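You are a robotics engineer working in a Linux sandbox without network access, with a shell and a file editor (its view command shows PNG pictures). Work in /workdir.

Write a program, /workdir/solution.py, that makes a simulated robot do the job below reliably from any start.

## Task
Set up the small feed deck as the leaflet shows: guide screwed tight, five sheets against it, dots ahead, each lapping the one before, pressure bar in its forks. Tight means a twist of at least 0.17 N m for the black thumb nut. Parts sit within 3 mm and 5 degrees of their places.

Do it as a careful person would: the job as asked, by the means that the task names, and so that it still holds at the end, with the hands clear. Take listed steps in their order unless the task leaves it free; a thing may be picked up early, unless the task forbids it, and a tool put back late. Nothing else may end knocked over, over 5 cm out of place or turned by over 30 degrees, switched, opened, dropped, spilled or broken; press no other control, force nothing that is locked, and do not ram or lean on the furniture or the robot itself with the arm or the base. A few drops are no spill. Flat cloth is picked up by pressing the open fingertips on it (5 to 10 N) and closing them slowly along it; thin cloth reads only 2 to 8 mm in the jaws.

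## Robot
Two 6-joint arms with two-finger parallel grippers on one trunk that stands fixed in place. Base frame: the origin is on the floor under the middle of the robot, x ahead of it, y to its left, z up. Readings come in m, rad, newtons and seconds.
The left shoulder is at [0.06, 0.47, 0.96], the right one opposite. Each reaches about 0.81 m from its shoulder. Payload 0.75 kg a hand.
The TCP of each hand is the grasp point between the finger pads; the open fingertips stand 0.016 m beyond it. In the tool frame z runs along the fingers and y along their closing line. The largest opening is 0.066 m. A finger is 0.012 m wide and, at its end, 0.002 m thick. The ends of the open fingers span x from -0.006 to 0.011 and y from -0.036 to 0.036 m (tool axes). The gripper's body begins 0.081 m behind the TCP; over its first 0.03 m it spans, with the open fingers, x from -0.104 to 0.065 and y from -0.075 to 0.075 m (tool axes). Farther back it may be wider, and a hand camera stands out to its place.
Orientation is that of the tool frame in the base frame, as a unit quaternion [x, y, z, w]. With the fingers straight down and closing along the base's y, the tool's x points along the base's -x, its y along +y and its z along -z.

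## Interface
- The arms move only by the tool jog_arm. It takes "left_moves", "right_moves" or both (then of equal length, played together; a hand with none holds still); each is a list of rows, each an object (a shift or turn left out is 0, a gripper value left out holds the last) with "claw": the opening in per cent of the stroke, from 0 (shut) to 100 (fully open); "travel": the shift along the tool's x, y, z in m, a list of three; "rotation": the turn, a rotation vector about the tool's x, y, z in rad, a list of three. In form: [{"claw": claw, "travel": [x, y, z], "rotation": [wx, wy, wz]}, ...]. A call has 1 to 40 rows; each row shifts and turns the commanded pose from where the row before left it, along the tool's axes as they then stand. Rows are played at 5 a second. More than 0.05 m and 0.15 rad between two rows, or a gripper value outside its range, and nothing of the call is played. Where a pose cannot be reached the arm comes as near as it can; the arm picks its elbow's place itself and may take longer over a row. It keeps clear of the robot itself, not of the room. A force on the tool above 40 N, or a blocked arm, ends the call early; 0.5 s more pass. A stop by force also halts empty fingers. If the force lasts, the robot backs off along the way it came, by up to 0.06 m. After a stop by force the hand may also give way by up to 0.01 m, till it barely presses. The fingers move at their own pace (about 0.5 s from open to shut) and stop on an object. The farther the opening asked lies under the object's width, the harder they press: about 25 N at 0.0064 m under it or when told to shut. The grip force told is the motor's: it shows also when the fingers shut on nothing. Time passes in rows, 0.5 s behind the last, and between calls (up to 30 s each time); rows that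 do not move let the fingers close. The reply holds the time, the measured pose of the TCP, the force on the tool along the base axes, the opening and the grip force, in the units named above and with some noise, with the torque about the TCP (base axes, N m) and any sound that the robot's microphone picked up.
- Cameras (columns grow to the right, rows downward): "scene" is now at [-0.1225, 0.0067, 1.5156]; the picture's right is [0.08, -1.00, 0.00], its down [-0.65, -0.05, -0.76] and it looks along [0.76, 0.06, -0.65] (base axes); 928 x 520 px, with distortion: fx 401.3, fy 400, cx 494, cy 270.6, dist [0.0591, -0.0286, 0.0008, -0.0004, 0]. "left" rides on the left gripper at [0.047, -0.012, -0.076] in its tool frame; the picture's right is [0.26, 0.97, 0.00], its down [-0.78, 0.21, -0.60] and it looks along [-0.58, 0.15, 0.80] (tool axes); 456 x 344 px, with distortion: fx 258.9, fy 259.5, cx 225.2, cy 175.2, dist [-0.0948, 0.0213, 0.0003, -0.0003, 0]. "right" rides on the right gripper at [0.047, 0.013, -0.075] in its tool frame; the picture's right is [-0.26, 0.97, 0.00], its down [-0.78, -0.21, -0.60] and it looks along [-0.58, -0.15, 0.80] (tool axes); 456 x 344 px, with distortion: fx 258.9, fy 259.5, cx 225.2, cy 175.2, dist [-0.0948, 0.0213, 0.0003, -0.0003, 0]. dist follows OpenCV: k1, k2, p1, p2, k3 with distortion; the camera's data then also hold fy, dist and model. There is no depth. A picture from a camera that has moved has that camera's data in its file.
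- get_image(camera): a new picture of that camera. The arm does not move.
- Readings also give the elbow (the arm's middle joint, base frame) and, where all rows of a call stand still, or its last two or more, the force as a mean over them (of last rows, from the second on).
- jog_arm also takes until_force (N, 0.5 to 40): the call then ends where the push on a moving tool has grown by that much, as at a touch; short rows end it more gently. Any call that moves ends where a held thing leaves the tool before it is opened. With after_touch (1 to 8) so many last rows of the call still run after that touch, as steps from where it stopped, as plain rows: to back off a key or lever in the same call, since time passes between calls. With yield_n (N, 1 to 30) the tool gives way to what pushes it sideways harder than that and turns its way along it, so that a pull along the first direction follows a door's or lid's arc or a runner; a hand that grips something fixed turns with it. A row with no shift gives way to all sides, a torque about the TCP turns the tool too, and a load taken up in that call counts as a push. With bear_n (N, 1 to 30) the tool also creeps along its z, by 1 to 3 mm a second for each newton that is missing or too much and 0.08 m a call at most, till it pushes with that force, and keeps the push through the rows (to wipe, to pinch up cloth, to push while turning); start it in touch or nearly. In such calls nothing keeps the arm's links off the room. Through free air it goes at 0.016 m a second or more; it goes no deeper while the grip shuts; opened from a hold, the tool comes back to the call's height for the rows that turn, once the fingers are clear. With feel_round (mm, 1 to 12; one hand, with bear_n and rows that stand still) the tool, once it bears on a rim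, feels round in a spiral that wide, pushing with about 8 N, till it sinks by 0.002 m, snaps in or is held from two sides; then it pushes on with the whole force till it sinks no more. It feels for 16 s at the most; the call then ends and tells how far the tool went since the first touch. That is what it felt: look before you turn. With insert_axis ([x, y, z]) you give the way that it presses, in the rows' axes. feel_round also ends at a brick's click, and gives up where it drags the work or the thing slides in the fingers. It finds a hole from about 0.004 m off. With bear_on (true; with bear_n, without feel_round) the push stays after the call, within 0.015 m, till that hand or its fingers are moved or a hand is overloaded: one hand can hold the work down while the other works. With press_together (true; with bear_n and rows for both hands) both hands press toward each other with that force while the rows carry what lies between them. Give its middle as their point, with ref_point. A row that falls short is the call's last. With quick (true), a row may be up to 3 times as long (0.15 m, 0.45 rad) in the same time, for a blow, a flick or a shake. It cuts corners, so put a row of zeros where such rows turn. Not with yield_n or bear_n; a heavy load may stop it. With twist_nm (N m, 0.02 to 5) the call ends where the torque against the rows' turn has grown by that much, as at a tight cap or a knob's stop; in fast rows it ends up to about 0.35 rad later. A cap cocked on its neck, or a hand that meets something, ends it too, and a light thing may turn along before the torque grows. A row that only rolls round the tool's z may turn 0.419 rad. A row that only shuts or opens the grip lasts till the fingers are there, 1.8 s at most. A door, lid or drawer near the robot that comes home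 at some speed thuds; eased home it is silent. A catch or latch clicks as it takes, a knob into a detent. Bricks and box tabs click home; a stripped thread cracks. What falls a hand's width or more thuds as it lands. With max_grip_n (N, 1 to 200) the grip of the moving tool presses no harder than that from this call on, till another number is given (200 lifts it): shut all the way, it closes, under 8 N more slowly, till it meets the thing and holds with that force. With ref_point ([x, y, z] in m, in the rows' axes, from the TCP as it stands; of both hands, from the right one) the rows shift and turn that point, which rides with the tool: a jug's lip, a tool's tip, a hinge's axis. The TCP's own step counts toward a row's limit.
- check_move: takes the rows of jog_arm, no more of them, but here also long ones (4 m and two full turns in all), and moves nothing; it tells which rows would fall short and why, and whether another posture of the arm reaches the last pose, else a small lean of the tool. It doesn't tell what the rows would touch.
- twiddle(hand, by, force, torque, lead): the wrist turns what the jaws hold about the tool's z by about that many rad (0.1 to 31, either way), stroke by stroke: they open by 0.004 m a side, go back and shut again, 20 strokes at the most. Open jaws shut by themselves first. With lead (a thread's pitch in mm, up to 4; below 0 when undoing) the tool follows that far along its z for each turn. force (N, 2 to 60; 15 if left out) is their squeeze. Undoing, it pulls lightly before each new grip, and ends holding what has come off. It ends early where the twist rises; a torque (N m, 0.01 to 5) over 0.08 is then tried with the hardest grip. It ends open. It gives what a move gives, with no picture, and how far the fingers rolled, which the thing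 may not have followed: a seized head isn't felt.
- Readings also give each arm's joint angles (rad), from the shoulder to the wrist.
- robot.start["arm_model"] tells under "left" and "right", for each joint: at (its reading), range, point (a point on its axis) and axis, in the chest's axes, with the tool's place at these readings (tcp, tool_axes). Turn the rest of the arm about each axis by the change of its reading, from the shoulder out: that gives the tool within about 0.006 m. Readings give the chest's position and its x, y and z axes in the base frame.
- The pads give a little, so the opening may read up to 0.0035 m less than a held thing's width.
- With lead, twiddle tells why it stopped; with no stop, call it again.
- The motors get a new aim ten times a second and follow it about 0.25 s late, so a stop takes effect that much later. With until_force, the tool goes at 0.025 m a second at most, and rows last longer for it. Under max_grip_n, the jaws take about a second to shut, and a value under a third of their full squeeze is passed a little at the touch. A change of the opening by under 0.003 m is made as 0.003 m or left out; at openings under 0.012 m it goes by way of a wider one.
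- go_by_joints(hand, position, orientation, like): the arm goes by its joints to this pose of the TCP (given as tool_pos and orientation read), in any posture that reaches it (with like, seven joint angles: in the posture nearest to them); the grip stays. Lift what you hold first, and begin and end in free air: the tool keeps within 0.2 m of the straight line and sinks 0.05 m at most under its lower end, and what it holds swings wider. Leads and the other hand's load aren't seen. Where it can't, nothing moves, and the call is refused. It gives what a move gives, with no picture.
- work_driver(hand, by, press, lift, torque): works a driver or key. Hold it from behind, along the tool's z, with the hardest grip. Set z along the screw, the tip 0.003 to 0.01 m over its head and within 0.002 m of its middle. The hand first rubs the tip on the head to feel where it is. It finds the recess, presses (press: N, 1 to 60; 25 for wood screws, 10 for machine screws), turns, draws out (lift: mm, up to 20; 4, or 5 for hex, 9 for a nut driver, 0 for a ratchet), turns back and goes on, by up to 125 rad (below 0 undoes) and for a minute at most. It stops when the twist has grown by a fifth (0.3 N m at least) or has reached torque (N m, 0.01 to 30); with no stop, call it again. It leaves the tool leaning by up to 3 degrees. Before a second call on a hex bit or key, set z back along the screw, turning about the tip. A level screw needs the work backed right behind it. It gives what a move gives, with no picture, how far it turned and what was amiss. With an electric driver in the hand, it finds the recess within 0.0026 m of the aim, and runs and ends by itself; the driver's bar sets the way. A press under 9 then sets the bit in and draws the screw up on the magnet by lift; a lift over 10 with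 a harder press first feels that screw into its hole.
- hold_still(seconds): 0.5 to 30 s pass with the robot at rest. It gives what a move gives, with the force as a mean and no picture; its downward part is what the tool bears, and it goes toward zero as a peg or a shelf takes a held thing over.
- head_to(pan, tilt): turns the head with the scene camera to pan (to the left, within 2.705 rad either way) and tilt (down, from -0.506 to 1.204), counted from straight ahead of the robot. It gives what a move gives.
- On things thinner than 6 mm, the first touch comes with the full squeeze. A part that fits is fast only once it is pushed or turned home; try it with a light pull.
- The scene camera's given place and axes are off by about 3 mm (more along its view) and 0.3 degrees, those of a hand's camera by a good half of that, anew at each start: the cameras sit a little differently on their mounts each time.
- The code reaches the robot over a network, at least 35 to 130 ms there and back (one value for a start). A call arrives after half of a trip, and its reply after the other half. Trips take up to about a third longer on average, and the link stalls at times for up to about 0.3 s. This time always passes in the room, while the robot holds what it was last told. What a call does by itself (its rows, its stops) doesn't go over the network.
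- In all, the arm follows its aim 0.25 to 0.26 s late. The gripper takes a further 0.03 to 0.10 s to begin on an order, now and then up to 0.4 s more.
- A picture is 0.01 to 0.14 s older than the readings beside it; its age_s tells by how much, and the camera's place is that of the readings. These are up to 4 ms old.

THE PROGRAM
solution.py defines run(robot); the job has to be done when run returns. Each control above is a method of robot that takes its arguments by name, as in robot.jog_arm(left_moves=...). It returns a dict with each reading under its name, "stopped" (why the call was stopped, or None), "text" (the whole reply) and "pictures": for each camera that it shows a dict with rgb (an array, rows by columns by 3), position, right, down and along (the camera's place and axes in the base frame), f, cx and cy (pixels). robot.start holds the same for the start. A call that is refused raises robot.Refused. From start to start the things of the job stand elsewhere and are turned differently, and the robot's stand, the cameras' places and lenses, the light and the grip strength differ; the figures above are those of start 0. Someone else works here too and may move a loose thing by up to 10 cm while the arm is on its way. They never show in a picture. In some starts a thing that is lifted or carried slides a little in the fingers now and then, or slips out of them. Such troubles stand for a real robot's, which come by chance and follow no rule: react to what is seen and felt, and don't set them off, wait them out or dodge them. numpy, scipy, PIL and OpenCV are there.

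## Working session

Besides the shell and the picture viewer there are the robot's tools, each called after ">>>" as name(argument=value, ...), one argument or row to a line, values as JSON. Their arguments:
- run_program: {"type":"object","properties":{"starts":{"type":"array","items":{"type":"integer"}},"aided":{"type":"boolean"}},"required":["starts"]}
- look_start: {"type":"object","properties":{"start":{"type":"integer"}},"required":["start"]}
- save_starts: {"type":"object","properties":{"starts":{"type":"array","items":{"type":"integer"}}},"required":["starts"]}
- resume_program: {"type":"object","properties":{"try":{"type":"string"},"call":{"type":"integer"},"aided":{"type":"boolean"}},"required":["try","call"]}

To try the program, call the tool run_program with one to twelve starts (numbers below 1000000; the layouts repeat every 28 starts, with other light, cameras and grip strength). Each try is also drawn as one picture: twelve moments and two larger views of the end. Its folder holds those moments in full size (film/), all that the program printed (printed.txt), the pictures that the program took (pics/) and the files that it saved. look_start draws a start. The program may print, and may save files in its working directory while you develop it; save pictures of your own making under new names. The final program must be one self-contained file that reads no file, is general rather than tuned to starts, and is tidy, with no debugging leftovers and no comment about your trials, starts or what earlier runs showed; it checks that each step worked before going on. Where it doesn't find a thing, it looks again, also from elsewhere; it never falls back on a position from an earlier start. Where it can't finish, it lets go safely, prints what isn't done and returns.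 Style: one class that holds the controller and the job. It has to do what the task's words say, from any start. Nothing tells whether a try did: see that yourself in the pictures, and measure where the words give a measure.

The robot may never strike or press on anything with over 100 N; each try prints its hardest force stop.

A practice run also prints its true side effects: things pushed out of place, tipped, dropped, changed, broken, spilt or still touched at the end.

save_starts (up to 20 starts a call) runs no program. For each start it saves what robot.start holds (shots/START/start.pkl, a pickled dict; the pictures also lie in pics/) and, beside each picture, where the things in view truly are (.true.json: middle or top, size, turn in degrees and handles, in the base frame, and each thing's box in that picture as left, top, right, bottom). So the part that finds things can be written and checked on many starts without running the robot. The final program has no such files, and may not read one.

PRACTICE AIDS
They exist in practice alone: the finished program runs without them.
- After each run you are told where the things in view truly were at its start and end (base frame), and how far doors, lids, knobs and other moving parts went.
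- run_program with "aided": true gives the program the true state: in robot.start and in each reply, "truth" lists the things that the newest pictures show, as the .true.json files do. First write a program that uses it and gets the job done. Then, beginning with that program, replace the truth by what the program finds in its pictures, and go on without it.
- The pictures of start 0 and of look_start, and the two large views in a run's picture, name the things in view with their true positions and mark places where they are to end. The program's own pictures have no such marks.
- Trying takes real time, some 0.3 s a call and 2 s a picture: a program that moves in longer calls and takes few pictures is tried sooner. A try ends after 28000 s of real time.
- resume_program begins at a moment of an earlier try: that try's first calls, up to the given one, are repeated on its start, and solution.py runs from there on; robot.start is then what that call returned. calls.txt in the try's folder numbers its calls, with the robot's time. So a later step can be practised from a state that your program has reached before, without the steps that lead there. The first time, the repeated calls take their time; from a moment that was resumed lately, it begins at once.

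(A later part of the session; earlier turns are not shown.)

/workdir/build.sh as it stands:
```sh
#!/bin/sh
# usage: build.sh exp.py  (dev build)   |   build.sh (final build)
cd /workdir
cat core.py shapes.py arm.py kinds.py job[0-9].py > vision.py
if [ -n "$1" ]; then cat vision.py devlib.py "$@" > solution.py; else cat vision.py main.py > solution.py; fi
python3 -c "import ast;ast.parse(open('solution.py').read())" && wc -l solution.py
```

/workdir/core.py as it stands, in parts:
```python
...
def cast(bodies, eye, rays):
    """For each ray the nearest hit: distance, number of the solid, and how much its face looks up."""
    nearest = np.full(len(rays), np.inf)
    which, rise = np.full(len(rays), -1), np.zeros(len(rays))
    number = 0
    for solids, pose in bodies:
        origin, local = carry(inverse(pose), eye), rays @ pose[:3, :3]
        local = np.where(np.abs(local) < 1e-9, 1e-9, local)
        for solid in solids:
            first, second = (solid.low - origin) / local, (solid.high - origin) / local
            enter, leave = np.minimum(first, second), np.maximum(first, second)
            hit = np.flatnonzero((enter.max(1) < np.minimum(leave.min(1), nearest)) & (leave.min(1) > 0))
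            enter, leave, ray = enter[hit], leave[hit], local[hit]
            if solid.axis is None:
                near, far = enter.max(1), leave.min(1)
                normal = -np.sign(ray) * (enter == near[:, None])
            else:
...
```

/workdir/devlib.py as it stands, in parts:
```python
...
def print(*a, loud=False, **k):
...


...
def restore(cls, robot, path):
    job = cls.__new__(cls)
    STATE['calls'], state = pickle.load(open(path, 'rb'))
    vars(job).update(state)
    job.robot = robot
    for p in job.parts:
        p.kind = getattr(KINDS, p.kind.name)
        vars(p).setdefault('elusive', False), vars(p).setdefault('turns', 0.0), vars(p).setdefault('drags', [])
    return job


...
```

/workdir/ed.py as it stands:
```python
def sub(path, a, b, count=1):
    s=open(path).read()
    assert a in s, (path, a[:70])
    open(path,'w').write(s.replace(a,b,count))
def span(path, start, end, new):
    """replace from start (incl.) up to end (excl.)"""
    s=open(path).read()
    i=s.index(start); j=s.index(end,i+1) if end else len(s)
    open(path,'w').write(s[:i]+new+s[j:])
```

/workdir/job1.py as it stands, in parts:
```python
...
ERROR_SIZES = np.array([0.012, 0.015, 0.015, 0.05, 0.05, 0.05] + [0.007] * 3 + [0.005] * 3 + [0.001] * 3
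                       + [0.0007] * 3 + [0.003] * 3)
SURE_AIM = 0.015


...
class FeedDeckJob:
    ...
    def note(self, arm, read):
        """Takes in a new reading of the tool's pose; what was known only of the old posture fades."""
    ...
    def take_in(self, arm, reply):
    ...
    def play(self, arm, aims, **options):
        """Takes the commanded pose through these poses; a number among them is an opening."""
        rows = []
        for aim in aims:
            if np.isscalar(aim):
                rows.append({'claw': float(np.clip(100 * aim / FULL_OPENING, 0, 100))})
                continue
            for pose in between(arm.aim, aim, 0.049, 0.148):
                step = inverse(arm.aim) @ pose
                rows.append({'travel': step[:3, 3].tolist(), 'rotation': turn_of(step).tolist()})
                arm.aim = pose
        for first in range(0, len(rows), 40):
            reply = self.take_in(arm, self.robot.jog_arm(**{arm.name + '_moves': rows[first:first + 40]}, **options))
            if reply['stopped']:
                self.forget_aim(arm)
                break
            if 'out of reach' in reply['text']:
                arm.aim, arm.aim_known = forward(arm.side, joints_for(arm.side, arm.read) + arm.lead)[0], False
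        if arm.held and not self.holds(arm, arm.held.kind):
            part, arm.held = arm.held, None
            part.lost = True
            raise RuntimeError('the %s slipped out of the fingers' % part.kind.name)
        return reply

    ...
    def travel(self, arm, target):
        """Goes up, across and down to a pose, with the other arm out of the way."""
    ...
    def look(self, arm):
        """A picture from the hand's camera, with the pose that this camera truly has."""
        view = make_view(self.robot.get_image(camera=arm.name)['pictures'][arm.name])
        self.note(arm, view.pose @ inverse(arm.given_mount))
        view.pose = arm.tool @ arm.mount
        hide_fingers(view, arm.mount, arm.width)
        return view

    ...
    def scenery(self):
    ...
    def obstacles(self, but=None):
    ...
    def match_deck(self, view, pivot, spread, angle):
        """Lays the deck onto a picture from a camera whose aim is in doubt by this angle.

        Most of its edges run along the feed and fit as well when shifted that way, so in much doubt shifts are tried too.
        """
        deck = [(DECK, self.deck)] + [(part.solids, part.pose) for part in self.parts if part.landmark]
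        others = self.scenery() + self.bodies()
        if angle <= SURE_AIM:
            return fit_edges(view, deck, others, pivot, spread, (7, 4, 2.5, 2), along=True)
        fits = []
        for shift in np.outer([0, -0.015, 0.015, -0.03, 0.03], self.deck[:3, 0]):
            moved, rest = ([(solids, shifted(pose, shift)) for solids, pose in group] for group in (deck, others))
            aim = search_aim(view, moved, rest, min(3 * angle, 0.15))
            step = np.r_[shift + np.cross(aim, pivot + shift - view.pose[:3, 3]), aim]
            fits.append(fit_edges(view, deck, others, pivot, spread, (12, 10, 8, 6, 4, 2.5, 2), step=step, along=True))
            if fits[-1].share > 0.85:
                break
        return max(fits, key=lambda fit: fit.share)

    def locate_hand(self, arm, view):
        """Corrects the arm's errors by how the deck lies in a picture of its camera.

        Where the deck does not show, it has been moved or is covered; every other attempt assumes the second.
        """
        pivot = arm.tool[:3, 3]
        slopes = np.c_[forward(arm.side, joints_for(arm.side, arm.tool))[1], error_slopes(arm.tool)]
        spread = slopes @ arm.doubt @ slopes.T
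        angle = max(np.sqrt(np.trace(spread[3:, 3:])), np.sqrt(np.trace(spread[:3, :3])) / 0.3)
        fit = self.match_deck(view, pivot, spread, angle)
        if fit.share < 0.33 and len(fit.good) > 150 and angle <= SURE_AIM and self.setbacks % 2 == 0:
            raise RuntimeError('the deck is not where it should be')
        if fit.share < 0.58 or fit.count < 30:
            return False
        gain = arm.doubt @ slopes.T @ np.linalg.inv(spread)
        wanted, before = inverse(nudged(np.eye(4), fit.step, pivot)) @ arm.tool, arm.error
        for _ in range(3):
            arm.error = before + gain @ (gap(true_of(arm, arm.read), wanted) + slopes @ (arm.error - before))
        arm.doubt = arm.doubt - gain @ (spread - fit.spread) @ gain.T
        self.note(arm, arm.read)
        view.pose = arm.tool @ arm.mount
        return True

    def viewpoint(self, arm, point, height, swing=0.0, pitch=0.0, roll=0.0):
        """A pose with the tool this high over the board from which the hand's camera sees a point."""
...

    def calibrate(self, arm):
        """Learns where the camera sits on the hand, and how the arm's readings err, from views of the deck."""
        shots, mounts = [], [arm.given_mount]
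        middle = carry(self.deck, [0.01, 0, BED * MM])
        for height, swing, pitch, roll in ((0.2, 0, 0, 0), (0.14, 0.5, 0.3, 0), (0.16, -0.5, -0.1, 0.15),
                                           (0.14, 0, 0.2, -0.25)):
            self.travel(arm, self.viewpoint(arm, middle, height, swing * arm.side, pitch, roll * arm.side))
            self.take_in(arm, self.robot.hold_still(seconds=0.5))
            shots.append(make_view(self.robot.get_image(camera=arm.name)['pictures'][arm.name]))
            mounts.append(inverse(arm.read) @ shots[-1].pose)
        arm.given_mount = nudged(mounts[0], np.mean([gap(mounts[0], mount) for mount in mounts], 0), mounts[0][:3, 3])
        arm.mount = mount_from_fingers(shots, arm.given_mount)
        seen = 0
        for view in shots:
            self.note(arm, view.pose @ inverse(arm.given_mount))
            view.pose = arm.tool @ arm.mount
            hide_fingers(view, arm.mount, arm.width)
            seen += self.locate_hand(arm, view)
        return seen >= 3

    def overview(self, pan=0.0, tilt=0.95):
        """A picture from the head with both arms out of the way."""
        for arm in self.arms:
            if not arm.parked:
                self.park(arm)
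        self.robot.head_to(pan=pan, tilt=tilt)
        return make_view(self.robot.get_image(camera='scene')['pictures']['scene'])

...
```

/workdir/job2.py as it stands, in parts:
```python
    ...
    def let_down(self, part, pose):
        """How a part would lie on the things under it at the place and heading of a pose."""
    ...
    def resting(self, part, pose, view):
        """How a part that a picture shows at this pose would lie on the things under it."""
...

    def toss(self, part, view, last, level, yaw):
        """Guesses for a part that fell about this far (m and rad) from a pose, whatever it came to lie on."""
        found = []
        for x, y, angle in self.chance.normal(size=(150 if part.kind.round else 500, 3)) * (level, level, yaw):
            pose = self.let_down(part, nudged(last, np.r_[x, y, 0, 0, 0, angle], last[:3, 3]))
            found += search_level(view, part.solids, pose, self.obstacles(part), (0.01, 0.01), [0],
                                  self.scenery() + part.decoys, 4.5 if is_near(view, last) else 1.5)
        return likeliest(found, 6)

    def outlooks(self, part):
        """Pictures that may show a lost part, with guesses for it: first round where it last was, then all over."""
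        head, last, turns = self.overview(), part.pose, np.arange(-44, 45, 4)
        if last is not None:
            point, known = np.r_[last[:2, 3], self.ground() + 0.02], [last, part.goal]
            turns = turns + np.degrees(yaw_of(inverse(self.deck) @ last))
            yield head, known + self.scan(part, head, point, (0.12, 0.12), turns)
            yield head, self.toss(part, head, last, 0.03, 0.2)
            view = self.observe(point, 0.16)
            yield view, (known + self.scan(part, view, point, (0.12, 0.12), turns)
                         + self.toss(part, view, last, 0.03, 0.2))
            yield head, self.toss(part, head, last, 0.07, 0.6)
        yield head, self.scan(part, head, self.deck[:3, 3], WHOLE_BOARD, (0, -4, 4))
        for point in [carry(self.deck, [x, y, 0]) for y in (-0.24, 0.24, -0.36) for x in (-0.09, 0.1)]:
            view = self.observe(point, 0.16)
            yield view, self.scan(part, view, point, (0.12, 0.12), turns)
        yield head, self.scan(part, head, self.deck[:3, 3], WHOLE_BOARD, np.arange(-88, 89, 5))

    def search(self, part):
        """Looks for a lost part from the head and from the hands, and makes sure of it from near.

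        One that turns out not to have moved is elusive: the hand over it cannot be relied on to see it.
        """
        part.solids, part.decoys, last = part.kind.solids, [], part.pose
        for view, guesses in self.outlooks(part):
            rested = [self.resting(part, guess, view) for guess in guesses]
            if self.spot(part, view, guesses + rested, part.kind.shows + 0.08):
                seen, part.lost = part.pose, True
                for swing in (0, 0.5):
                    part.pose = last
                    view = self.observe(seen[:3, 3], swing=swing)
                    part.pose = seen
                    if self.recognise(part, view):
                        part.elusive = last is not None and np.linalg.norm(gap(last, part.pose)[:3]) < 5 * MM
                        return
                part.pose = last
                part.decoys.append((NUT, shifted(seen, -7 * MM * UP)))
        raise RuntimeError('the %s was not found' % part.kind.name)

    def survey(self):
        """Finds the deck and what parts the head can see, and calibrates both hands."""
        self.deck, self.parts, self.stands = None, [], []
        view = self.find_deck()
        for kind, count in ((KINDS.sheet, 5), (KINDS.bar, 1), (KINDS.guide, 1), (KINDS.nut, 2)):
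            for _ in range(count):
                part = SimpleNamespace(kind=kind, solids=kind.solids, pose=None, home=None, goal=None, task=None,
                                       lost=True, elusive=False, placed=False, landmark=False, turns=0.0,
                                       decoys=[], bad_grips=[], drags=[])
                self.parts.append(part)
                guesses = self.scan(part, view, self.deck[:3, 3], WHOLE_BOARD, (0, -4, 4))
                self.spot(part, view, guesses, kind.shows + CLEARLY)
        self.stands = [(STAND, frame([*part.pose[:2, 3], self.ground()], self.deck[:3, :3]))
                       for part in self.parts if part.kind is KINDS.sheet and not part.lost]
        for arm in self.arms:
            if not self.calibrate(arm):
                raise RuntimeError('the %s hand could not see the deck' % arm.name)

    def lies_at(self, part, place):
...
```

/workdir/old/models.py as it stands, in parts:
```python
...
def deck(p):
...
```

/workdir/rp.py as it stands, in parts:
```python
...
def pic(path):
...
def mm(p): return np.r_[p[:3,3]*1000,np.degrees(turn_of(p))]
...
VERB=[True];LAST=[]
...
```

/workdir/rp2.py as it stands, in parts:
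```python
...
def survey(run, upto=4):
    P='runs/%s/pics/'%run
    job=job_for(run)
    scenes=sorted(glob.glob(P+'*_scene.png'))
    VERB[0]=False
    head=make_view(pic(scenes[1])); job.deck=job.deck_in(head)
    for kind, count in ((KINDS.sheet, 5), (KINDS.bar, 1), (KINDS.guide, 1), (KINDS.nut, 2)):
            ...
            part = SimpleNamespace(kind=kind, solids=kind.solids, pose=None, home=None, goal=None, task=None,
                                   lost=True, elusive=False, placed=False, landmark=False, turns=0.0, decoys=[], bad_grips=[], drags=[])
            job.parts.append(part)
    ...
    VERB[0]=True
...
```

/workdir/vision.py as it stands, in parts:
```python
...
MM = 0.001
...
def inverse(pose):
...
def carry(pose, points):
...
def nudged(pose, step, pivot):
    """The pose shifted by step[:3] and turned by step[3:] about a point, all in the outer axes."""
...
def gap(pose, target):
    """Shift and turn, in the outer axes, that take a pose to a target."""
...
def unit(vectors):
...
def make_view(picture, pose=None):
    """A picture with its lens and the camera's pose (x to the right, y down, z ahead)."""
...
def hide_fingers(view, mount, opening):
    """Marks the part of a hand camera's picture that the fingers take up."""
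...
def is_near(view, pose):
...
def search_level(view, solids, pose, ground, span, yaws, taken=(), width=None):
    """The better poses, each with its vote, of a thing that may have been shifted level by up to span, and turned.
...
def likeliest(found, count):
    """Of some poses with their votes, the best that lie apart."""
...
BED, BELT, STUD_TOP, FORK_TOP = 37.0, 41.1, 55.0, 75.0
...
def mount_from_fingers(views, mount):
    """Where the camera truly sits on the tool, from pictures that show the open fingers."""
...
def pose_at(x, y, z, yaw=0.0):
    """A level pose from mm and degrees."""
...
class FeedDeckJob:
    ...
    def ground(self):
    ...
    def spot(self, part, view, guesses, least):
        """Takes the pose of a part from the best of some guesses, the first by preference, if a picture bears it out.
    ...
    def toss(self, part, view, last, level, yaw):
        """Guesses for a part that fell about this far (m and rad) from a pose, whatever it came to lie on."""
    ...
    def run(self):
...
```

View /workdir/v/a.png

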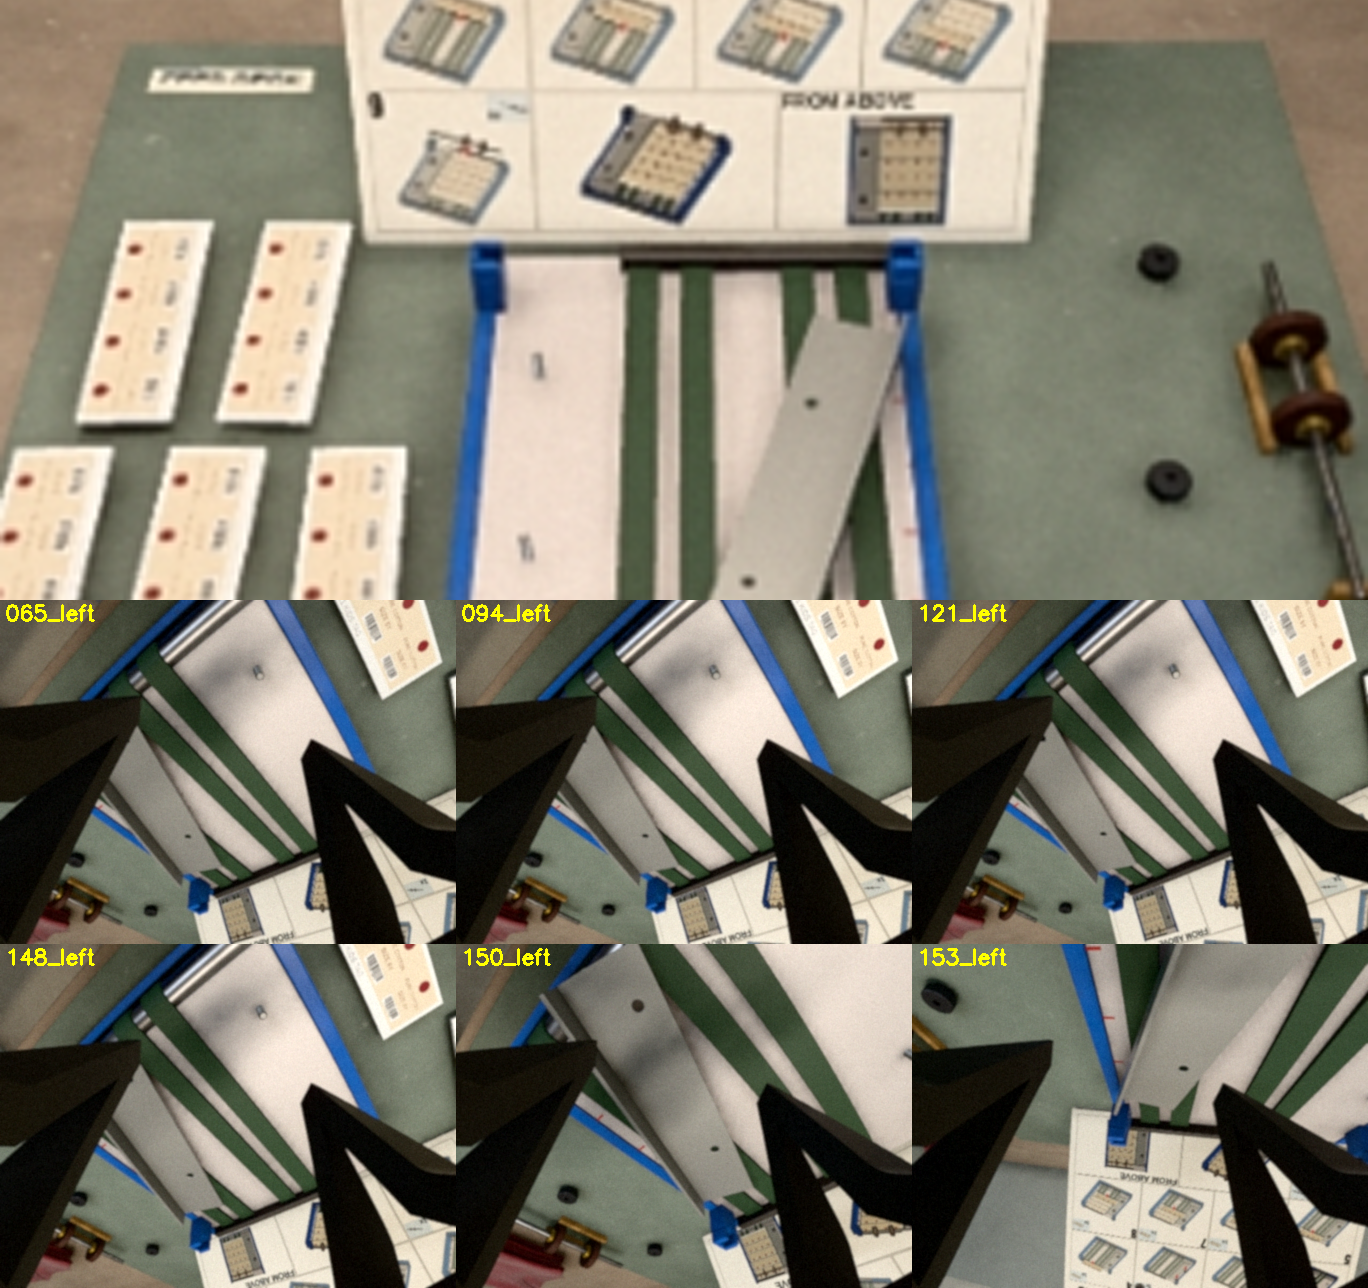

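```bash
cd /workdir && cat > land.py <<'EOF'
from rp2 import *
job=survey('063_start138'); VERB[0]=False
for f in ('065_left','150_left'):
    v=make_view(pic('runs/063_start138/pics/%s.png'%f)); p=v.pose
    t=(job.ground()+0.02-p[2,3])/p[2,2]; print(f,carry(inverse(job.deck),p[:3,3]+t*p[:3,2])*1000)
import time
g=[p for p in job.parts if p.kind.name=='guide'][0]; g.lost=True
head=make_view(pic('runs/063_start138/pics/060_scene.png'))
g.pose=job.deck@pose_at(-10,-60,BELT,-20)
print(job.spot(g,head,[g.pose,job.deck@pose_at(-20,-60,BELT,-16),job.deck@pose_at(-10,-65,BELT,-18),job.deck@pose_at(-10,-55,BELT,-15)],0.3),mm(inverse(job.deck)@g.pose))
last=job.deck@pose_at(0,0,90)
for n in range(2):
    t=time.process_time(); G=job.toss(g,head,last,0.07,0.6); print(time.process_time()-t,[mm(inverse(job.deck)@x)[[0,1,5]] for x in G])
import cProfile
cProfile.run('job.toss(g,head,last,0.07,0.6)','/tmp/prof')
import pstats; pstats.Stats('/tmp/prof').sort_stats('cumtime').print_stats(14)
EOF
python3 land.py | cut -c1-220; sed -n 38,52p runs/063_start138/calls.txt
```

```text
065_left [-7.7  6.9 20. ]
150_left [ -8.5 -76.9  20. ]
True [-24.9 -60.9  41.1   0.   -0.  -17.5]
26.021917559000002 [array([-27.1, -62.4, -18.3]), array([  7.5, -33.5,   1.1]), array([-17.7, -32.8,   2.7]), array([-45.7,  -2.9,  -2.6]), array([-26.3,  18.4,  -0.6]), array([ 7.6, -9.2,  6.9])]
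26.876312118999998 [array([11.7, -1.1,  0.2]), array([-17. , -39.8,  -1.7]), array([-36.3,  -5.3,   1.7]), array([39.6, 17.8, -0. ]), array([-81.9,  -3.2,  -1. ]), array([-31.5, -57.5, -18.6])]
Tue Dec 29 01:13:56 2026    /tmp/prof

         6205928 function calls (6205429 primitive calls) in 28.111 seconds

   Ordered by: cumulative time
   List reduced from 251 to 14 due to restriction <14>

   ncalls  tottime  percall  cumtime  percall filename:lineno(function)
     2183    6.329    0.003   20.206    0.009 /workdir/vision.py:148(cast)
      500    0.068    0.000   13.512    0.027 /workdir/vision.py:426(search_level)
   457675   12.441    0.000   12.441    0.000 {method 'reduce' of 'numpy.ufunc' objects}
      499    0.243    0.000   12.003    0.024 /workdir/vision.py:291(expected_edges)
      684    0.021    0.000    9.616    0.014 /workdir/vision.py:186(tops_under)
   215913    0.136    0.000    8.120    0.000 {method 'min' of 'numpy.ndarray' objects}
   173378    0.127    0.000    4.364    0.000 {method 'max' of 'numpy.ndarray' objects}
     5996    0.575    0.000    3.375    0.001 /workdir/vision.py:103(edges_of)
     1000    0.024    0.000    2.228    0.002 /workdir/vision.py:133(outline_of)
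      500    0.054    0.000    1.826    0.004 /workdir/vision.py:137(underside_of)
    41972    0.516    0.000    1.351    0.000 /workdir/vision.py:108(line)


38 91.3 s jog_arm
39 91.4 s get_image
40 92.2 s jog_arm
41 93.4 s jog_arm
42 94.8 s jog_arm
43 98.3 s jog_arm
44 99.5 s jog_arm
45 100.3 s jog_arm
46 101.1 s go_by_joints
47 106.0 s jog_arm
48 107.1 s head_to
49 107.1 s get_image
50 112.1 s head_to
51 112.1 s get_image
52 146.7 s jog_arm
```

```bash
cd /workdir && python3 - <<'EOF'
from ed import *
sub('core.py',"        local = np.where(np.abs(local) < 1e-9, 1e-9, local)\n","        local = np.asfortranarray(np.where(np.abs(local) < 1e-9, 1e-9, local))\n")
EOF
./build.sh; python3 land.py | cut -c1-220 | sed -n 4,26p
```

```text
1888 solution.py
13.841941709999997 [array([-27.1, -62.4, -18.3]), array([  7.5, -33.5,   1.1]), array([-17.7, -32.8,   2.7]), array([-45.7,  -2.9,  -2.6]), array([-26.3,  18.4,  -0.6]), array([ 7.6, -9.2,  6.9])]
13.633550718000002 [array([11.7, -1.1,  0.2]), array([-17. , -39.8,  -1.7]), array([-36.3,  -5.3,   1.7]), array([39.6, 17.8, -0. ]), array([-81.9,  -3.2,  -1. ]), array([-31.5, -57.5, -18.6])]
Tue Dec 29 01:15:27 2026    /tmp/prof

         6226670 function calls (6226171 primitive calls) in 15.713 seconds

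   Ordered by: cumulative time
   List reduced from 252 to 14 due to restriction <14>

   ncalls  tottime  percall  cumtime  percall filename:lineno(function)
     2183    5.255    0.002    8.012    0.004 /workdir/vision.py:148(cast)
      500    0.065    0.000    6.939    0.014 /workdir/vision.py:426(search_level)
      499    0.228    0.000    5.447    0.011 /workdir/vision.py:291(expected_edges)
      684    0.020    0.000    4.140    0.006 /workdir/vision.py:186(tops_under)
     5996    0.568    0.000    3.316    0.001 /workdir/vision.py:103(edges_of)
     1000    0.023    0.000    2.191    0.002 /workdir/vision.py:133(outline_of)
      500    0.053    0.000    1.565    0.003 /workdir/vision.py:137(underside_of)
   457675    1.480    0.000    1.480    0.000 {method 'reduce' of 'numpy.ufunc' objects}
    41972    0.513    0.000    1.330    0.000 /workdir/vision.py:108(line)
      499    0.288    0.001    0.962    0.002 /workdir/vision.py:359(edge_votes)
   215913    0.121    0.000    0.796    0.000 {method 'min' of 'numpy.ndarray' objects}
   173378    0.114    0.000    0.684    0.000 {method 'max' of 'numpy.ndarray' objects}
```

```bash
cd /workdir && python3 - <<'EOF'
from ed import *
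sub('job1.py','''        Most of its edges run along the feed and fit as well when shifted that way, so in much doubt shifts are tried too.
''','''        Most of its edges run along the feed and also fit when shifted that way, so in much doubt shifts are tried.
''')
sub('job1.py',"        return max(fits, key=lambda fit: fit.share)\n","        return max(fits, key=lambda fit: fit.share - 0.002 * fit.step @ np.linalg.solve(spread, fit.step))\n")
sub('job1.py','''        """Corrects the arm's errors by how the deck lies in a picture of its camera.
''','''        """Corrects the arm's errors by how the deck lies in a picture of its camera; gives the share of it that fits.
''')
sub('job1.py',"""        if fit.share < 0.58 or fit.count < 30:
            return False
""","""        if fit.share < 0.58 or fit.count < 30:
            return 0.0
""")
sub('job1.py',"""        view.pose = arm.tool @ arm.mount
        return True
""","""        view.pose = arm.tool @ arm.mount
        return fit.share
""")
span('job1.py',"    def calibrate(self, arm):","    def overview(",'''    def calibrate(self, arm):
        """Learns where the camera sits on the hand, and how the arm's readings err, from views of the deck."""
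        arm.error, arm.doubt = np.zeros(len(ERROR_SIZES)), np.diag(ERROR_SIZES ** 2)
        shots, mounts, shares = [], [arm.given_mount], []
        middle = carry(self.deck, [0.01, 0, BED * MM])
        for height, swing, pitch, roll in np.roll(CALIBRATION_VIEWS, self.setbacks, 0):
            self.travel(arm, self.viewpoint(arm, middle, height, swing * arm.side, pitch, roll * arm.side))
            self.take_in(arm, self.robot.hold_still(seconds=0.5))
            shots.append(make_view(self.robot.get_image(camera=arm.name)['pictures'][arm.name]))
            mounts.append(inverse(arm.read) @ shots[-1].pose)
        arm.given_mount = nudged(mounts[0], np.mean([gap(mounts[0], mount) for mount in mounts], 0), mounts[0][:3, 3])
        arm.mount = mount_from_fingers(shots, arm.given_mount)
        for view in shots:
            self.note(arm, view.pose @ inverse(arm.given_mount))
            view.pose = arm.tool @ arm.mount
            hide_fingers(view, arm.mount, arm.width)
            shares.append(self.locate_hand(arm, view))
        if np.median(shares) < 0.74 - 0.03 * self.setbacks:
            raise RuntimeError('the %s hand could not make out the deck' % arm.name)

''')
sub('job1.py',"SURE_AIM = 0.015\n","""
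# The doubt in a camera's aim (rad) up to which the deck is matched without a search.
SURE_AIM = 0.015

# Views from which an arm learns its errors: the tool's height (m), and its swing, pitch and roll (rad).
CALIBRATION_VIEWS = ((0.2, 0, 0, 0), (0.14, 0.5, 0.3, 0), (0.16, -0.5, -0.1, 0.15), (0.14, 0, 0.2, -0.25))
""")
sub('job2.py',"""            if not self.calibrate(arm):
                raise RuntimeError('the %s hand could not see the deck' % arm.name)
""","""            self.calibrate(arm)
""")
# trail
sub('job1.py',"""        rows = []
        for aim in aims:""","""        rows, start = [], arm.tool
        for aim in aims:""")
sub('job1.py',"""            part, arm.held = arm.held, None
            part.lost = True
""","""            part, arm.held, back = arm.held, None, gap(arm.tool, start)[:2]
            part.lost, part.trail = True, unit(back) * min(np.linalg.norm(back), 0.08)
""")
span('job2.py',"    def toss(self","    def outlooks(",'''    def toss(self, part, view, last, level, yaw):
        """Guesses for a part that fell about this far (m and rad) from a pose or from the trail that led there."""
        found = []
        for x, y, angle in self.chance.normal(size=(300 if part.kind.round else 1000, 3)) * (level, level, yaw):
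            step = np.r_[(x, y) + self.chance.random() * part.trail, 0, 0, 0, angle]
            pose = self.let_down(part, nudged(last, step, last[:3, 3]))
            found += search_level(view, part.solids, pose, self.obstacles(part), (0.01, 0.01), [0],
                                  self.scenery() + part.decoys, 4.5 if is_near(view, last) else 1.5)
        return likeliest(found, 8)

''')
sub('job2.py',"""            point, known = np.r_[last[:2, 3], self.ground() + 0.02], [last, part.goal]
""","""            point, known = np.r_[last[:2, 3] + part.trail / 2, self.ground() + 0.02], [last, part.goal]
""")
sub('job2.py',"""                                       decoys=[], bad_grips=[], drags=[])""","""                                       trail=np.zeros(2), decoys=[], bad_grips=[], drags=[])""")
sub('job2.py',"""                        part.elusive = last is not None and np.linalg.norm(gap(last, part.pose)[:3]) < 5 * MM
""","""                        part.elusive = last is not None and np.linalg.norm(gap(last, part.pose)[:3]) < 5 * MM
                        part.trail = np.zeros(2)
""")
sub('devlib.py',"vars(p).setdefault('drags', [])","vars(p).setdefault('drags', []), vars(p).setdefault('trail', np.zeros(2))")
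sub('rp2.py',"decoys=[],","trail=np.zeros(2), decoys=[],")
EOF
./build.sh; python3 unused.py; python3 rp2.py 063_start146 | tail -32
cat > land2.py <<'EOF'
from rp2 import *
job=survey('063_start138'); VERB[0]=False
g=[p for p in job.parts if p.kind.name=='guide'][0]; g.lost=True; g.trail=np.array([0,-0.08])
head=make_view(pic('runs/063_start138/pics/060_scene.png'))
last=job.deck@pose_at(-8,7,90)
for lv,yw in ((0.03,0.2),(0.07,0.6)):
  for n in range(5):
    g.pose=last; g.lost=True
    G=job.toss(g,head,last,lv,yw)
    ok=job.spot(g,head,G+[job.resting(g,x,head) for x in G],g.kind.shows+0.08)
    print(lv,ok,mm(inverse(job.deck)@g.pose))
EOF
python3 land2.py
```

```text
1894 solution.py
unused method __init__
sheet [117.2 248.    9.    0.1  -0.2  -1.8]
sheet [-63.3 273.8   9.4   0.1  -0.3  -0.9]
sheet [116.7 331.8   9.6   0.1  -0.2   1. ]
sheet [-63.6 357.8   9.4   0.1  -0.2   1.1]
sheet [-63.7 189.6   9.5  -0.   -0.2   1.8]
bar [  25.7 -347.3   21.5   -0.    -0.    -1.3]
guide [  -3.5 -196.2   -0.    -0.    -0.    -0.3]
nut [-141.1 -189.2    0.     0.     0.     0. ]
nut [ 100.5 -288.7   -0.     0.     0.     0. ]
    fit n=19 solids share 0.60 n 1014 step [24.1  1.8  4.8  0.9  0.2  3.5]
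    fit n=19 solids share 0.86 n 1415 step [-4.5 -0.8  5.7  1.1  0.9  3.6]
/029_right.png 0.8555018137847642 tool-read [ 4.7  0.4 -5.6] base [ 0.9  3.7 -2.8]
    fit n=19 solids share 0.92 n 1384 step [-1.2 -1.2  0.1 -0.2 -0.1 -0. ]
/033_right.png 0.9196013289036545 tool-read [ 2.7  1.3 -6.2] base [ 2.6  3.5 -4.4]
    fit n=19 solids share 0.91 n 1376 step [ 0.3 -0.1  0.1  0.1  0.1  0. ]
/037_right.png 0.9058591178406846 tool-read [ 3.9  0.2 -6.4] base [ 2.6  3.2 -4.2]
    fit n=19 solids share 0.87 n 1405 step [ 0.   0.4  0.1 -0.  -0.  -0.1]
/040_right.png 0.8678196417541693 tool-read [ 5.1  2.  -4.5] base [ 3.3  3.4 -3.5]
    fit n=19 solids share 0.74 n 20 step [ 0.1 -0.1  1.1 -0.2 -0.1 -0. ]
/043_right.png 0.0 tool-read [ 2.6  0.8 -5.1] base [ 3.3  3.4 -3.5]
    fit n=19 solids share 0.93 n 633 step [-0.6  0.  -0.5  0.1  0.1  0.1]
/054_right.png 0.9281524926686217 tool-read [ 4.   0.2 -4.7] base [ 3.6  2.5 -3.9]
    fit n=19 solids share 0.95 n 965 step [-0.3 -0.2 -0.1 -0.  -0.   0. ]
/056_right.png 0.946078431372549 tool-read [ 3.8  0.7 -4.5] base [ 3.8  2.5 -3.8]
    fit n=19 solids share 0.89 n 663 step [ 0.   0.1 -0.   0.   0.   0. ]
/059_right.png 0.8947368421052632 tool-read [ 4.1  0.  -4.8] base [ 3.7  2.5 -3.9]
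    fit n=19 solids share 0.87 n 787 step [-0.1 -0.  -0.1  0.  -0.  -0. ]
/062_right.png 0.8734739178690344 tool-read [ 4.3  0.1 -4.7] base [ 3.7  2.4 -3.9]
    fit n=19 solids share 0.67 n 18 step [ 0.   0.2  0.6 -0.1 -0.  -0. ]
/064_right.png 0.0 tool-read [ 3.5  0.7 -4.7] base [ 3.7  2.4 -3.9]
    fit n=19 solids share 1.00 n 13 step [ 0.  -0.7 -0.4 -0.   0.  -0. ]
/066_right.png 0.0 tool-read [ 3.3  1.  -4.7] base [ 3.7  2.4 -3.9]
0.03 True [-24.9 -60.9  41.1   0.   -0.  -17.5]
0.03 True [-24.9 -60.9  41.1   0.   -0.  -17.5]
0.03 True [-24.9 -60.9  41.1   0.   -0.  -17.5]
0.03 True [-24.9 -60.9  41.1   0.   -0.  -17.5]
0.03 True [-24.9 -60.9  41.1   0.   -0.  -17.5]
0.07 True [-24.9 -60.9  41.1   0.   -0.  -17.5]
0.07 True [-24.9 -60.9  41.1   0.   -0.  -17.5]
0.07 False [-8.  7. 90.  0.  0.  0.]
0.07 True [-24.9 -60.9  41.1   0.   -0.  -17.5]
0.07 True [-24.9 -60.9  41.1   0.   -0.  -17.5]
```

```bash
cd /workdir; ./build.sh; mkdir -p old/v8 && cp core.py shapes.py arm.py kinds.py job?.py main.py solution.py old/v8/; tail -5 solution.py; grep -c "dev_run" solution.py
```

```text
1894 solution.py
        print('Not done: %s.' % ', '.join(step[0] for step in steps) if steps else 'The feed deck is set up.')


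def run(robot):
    FeedDeckJob(robot).run()
0
```

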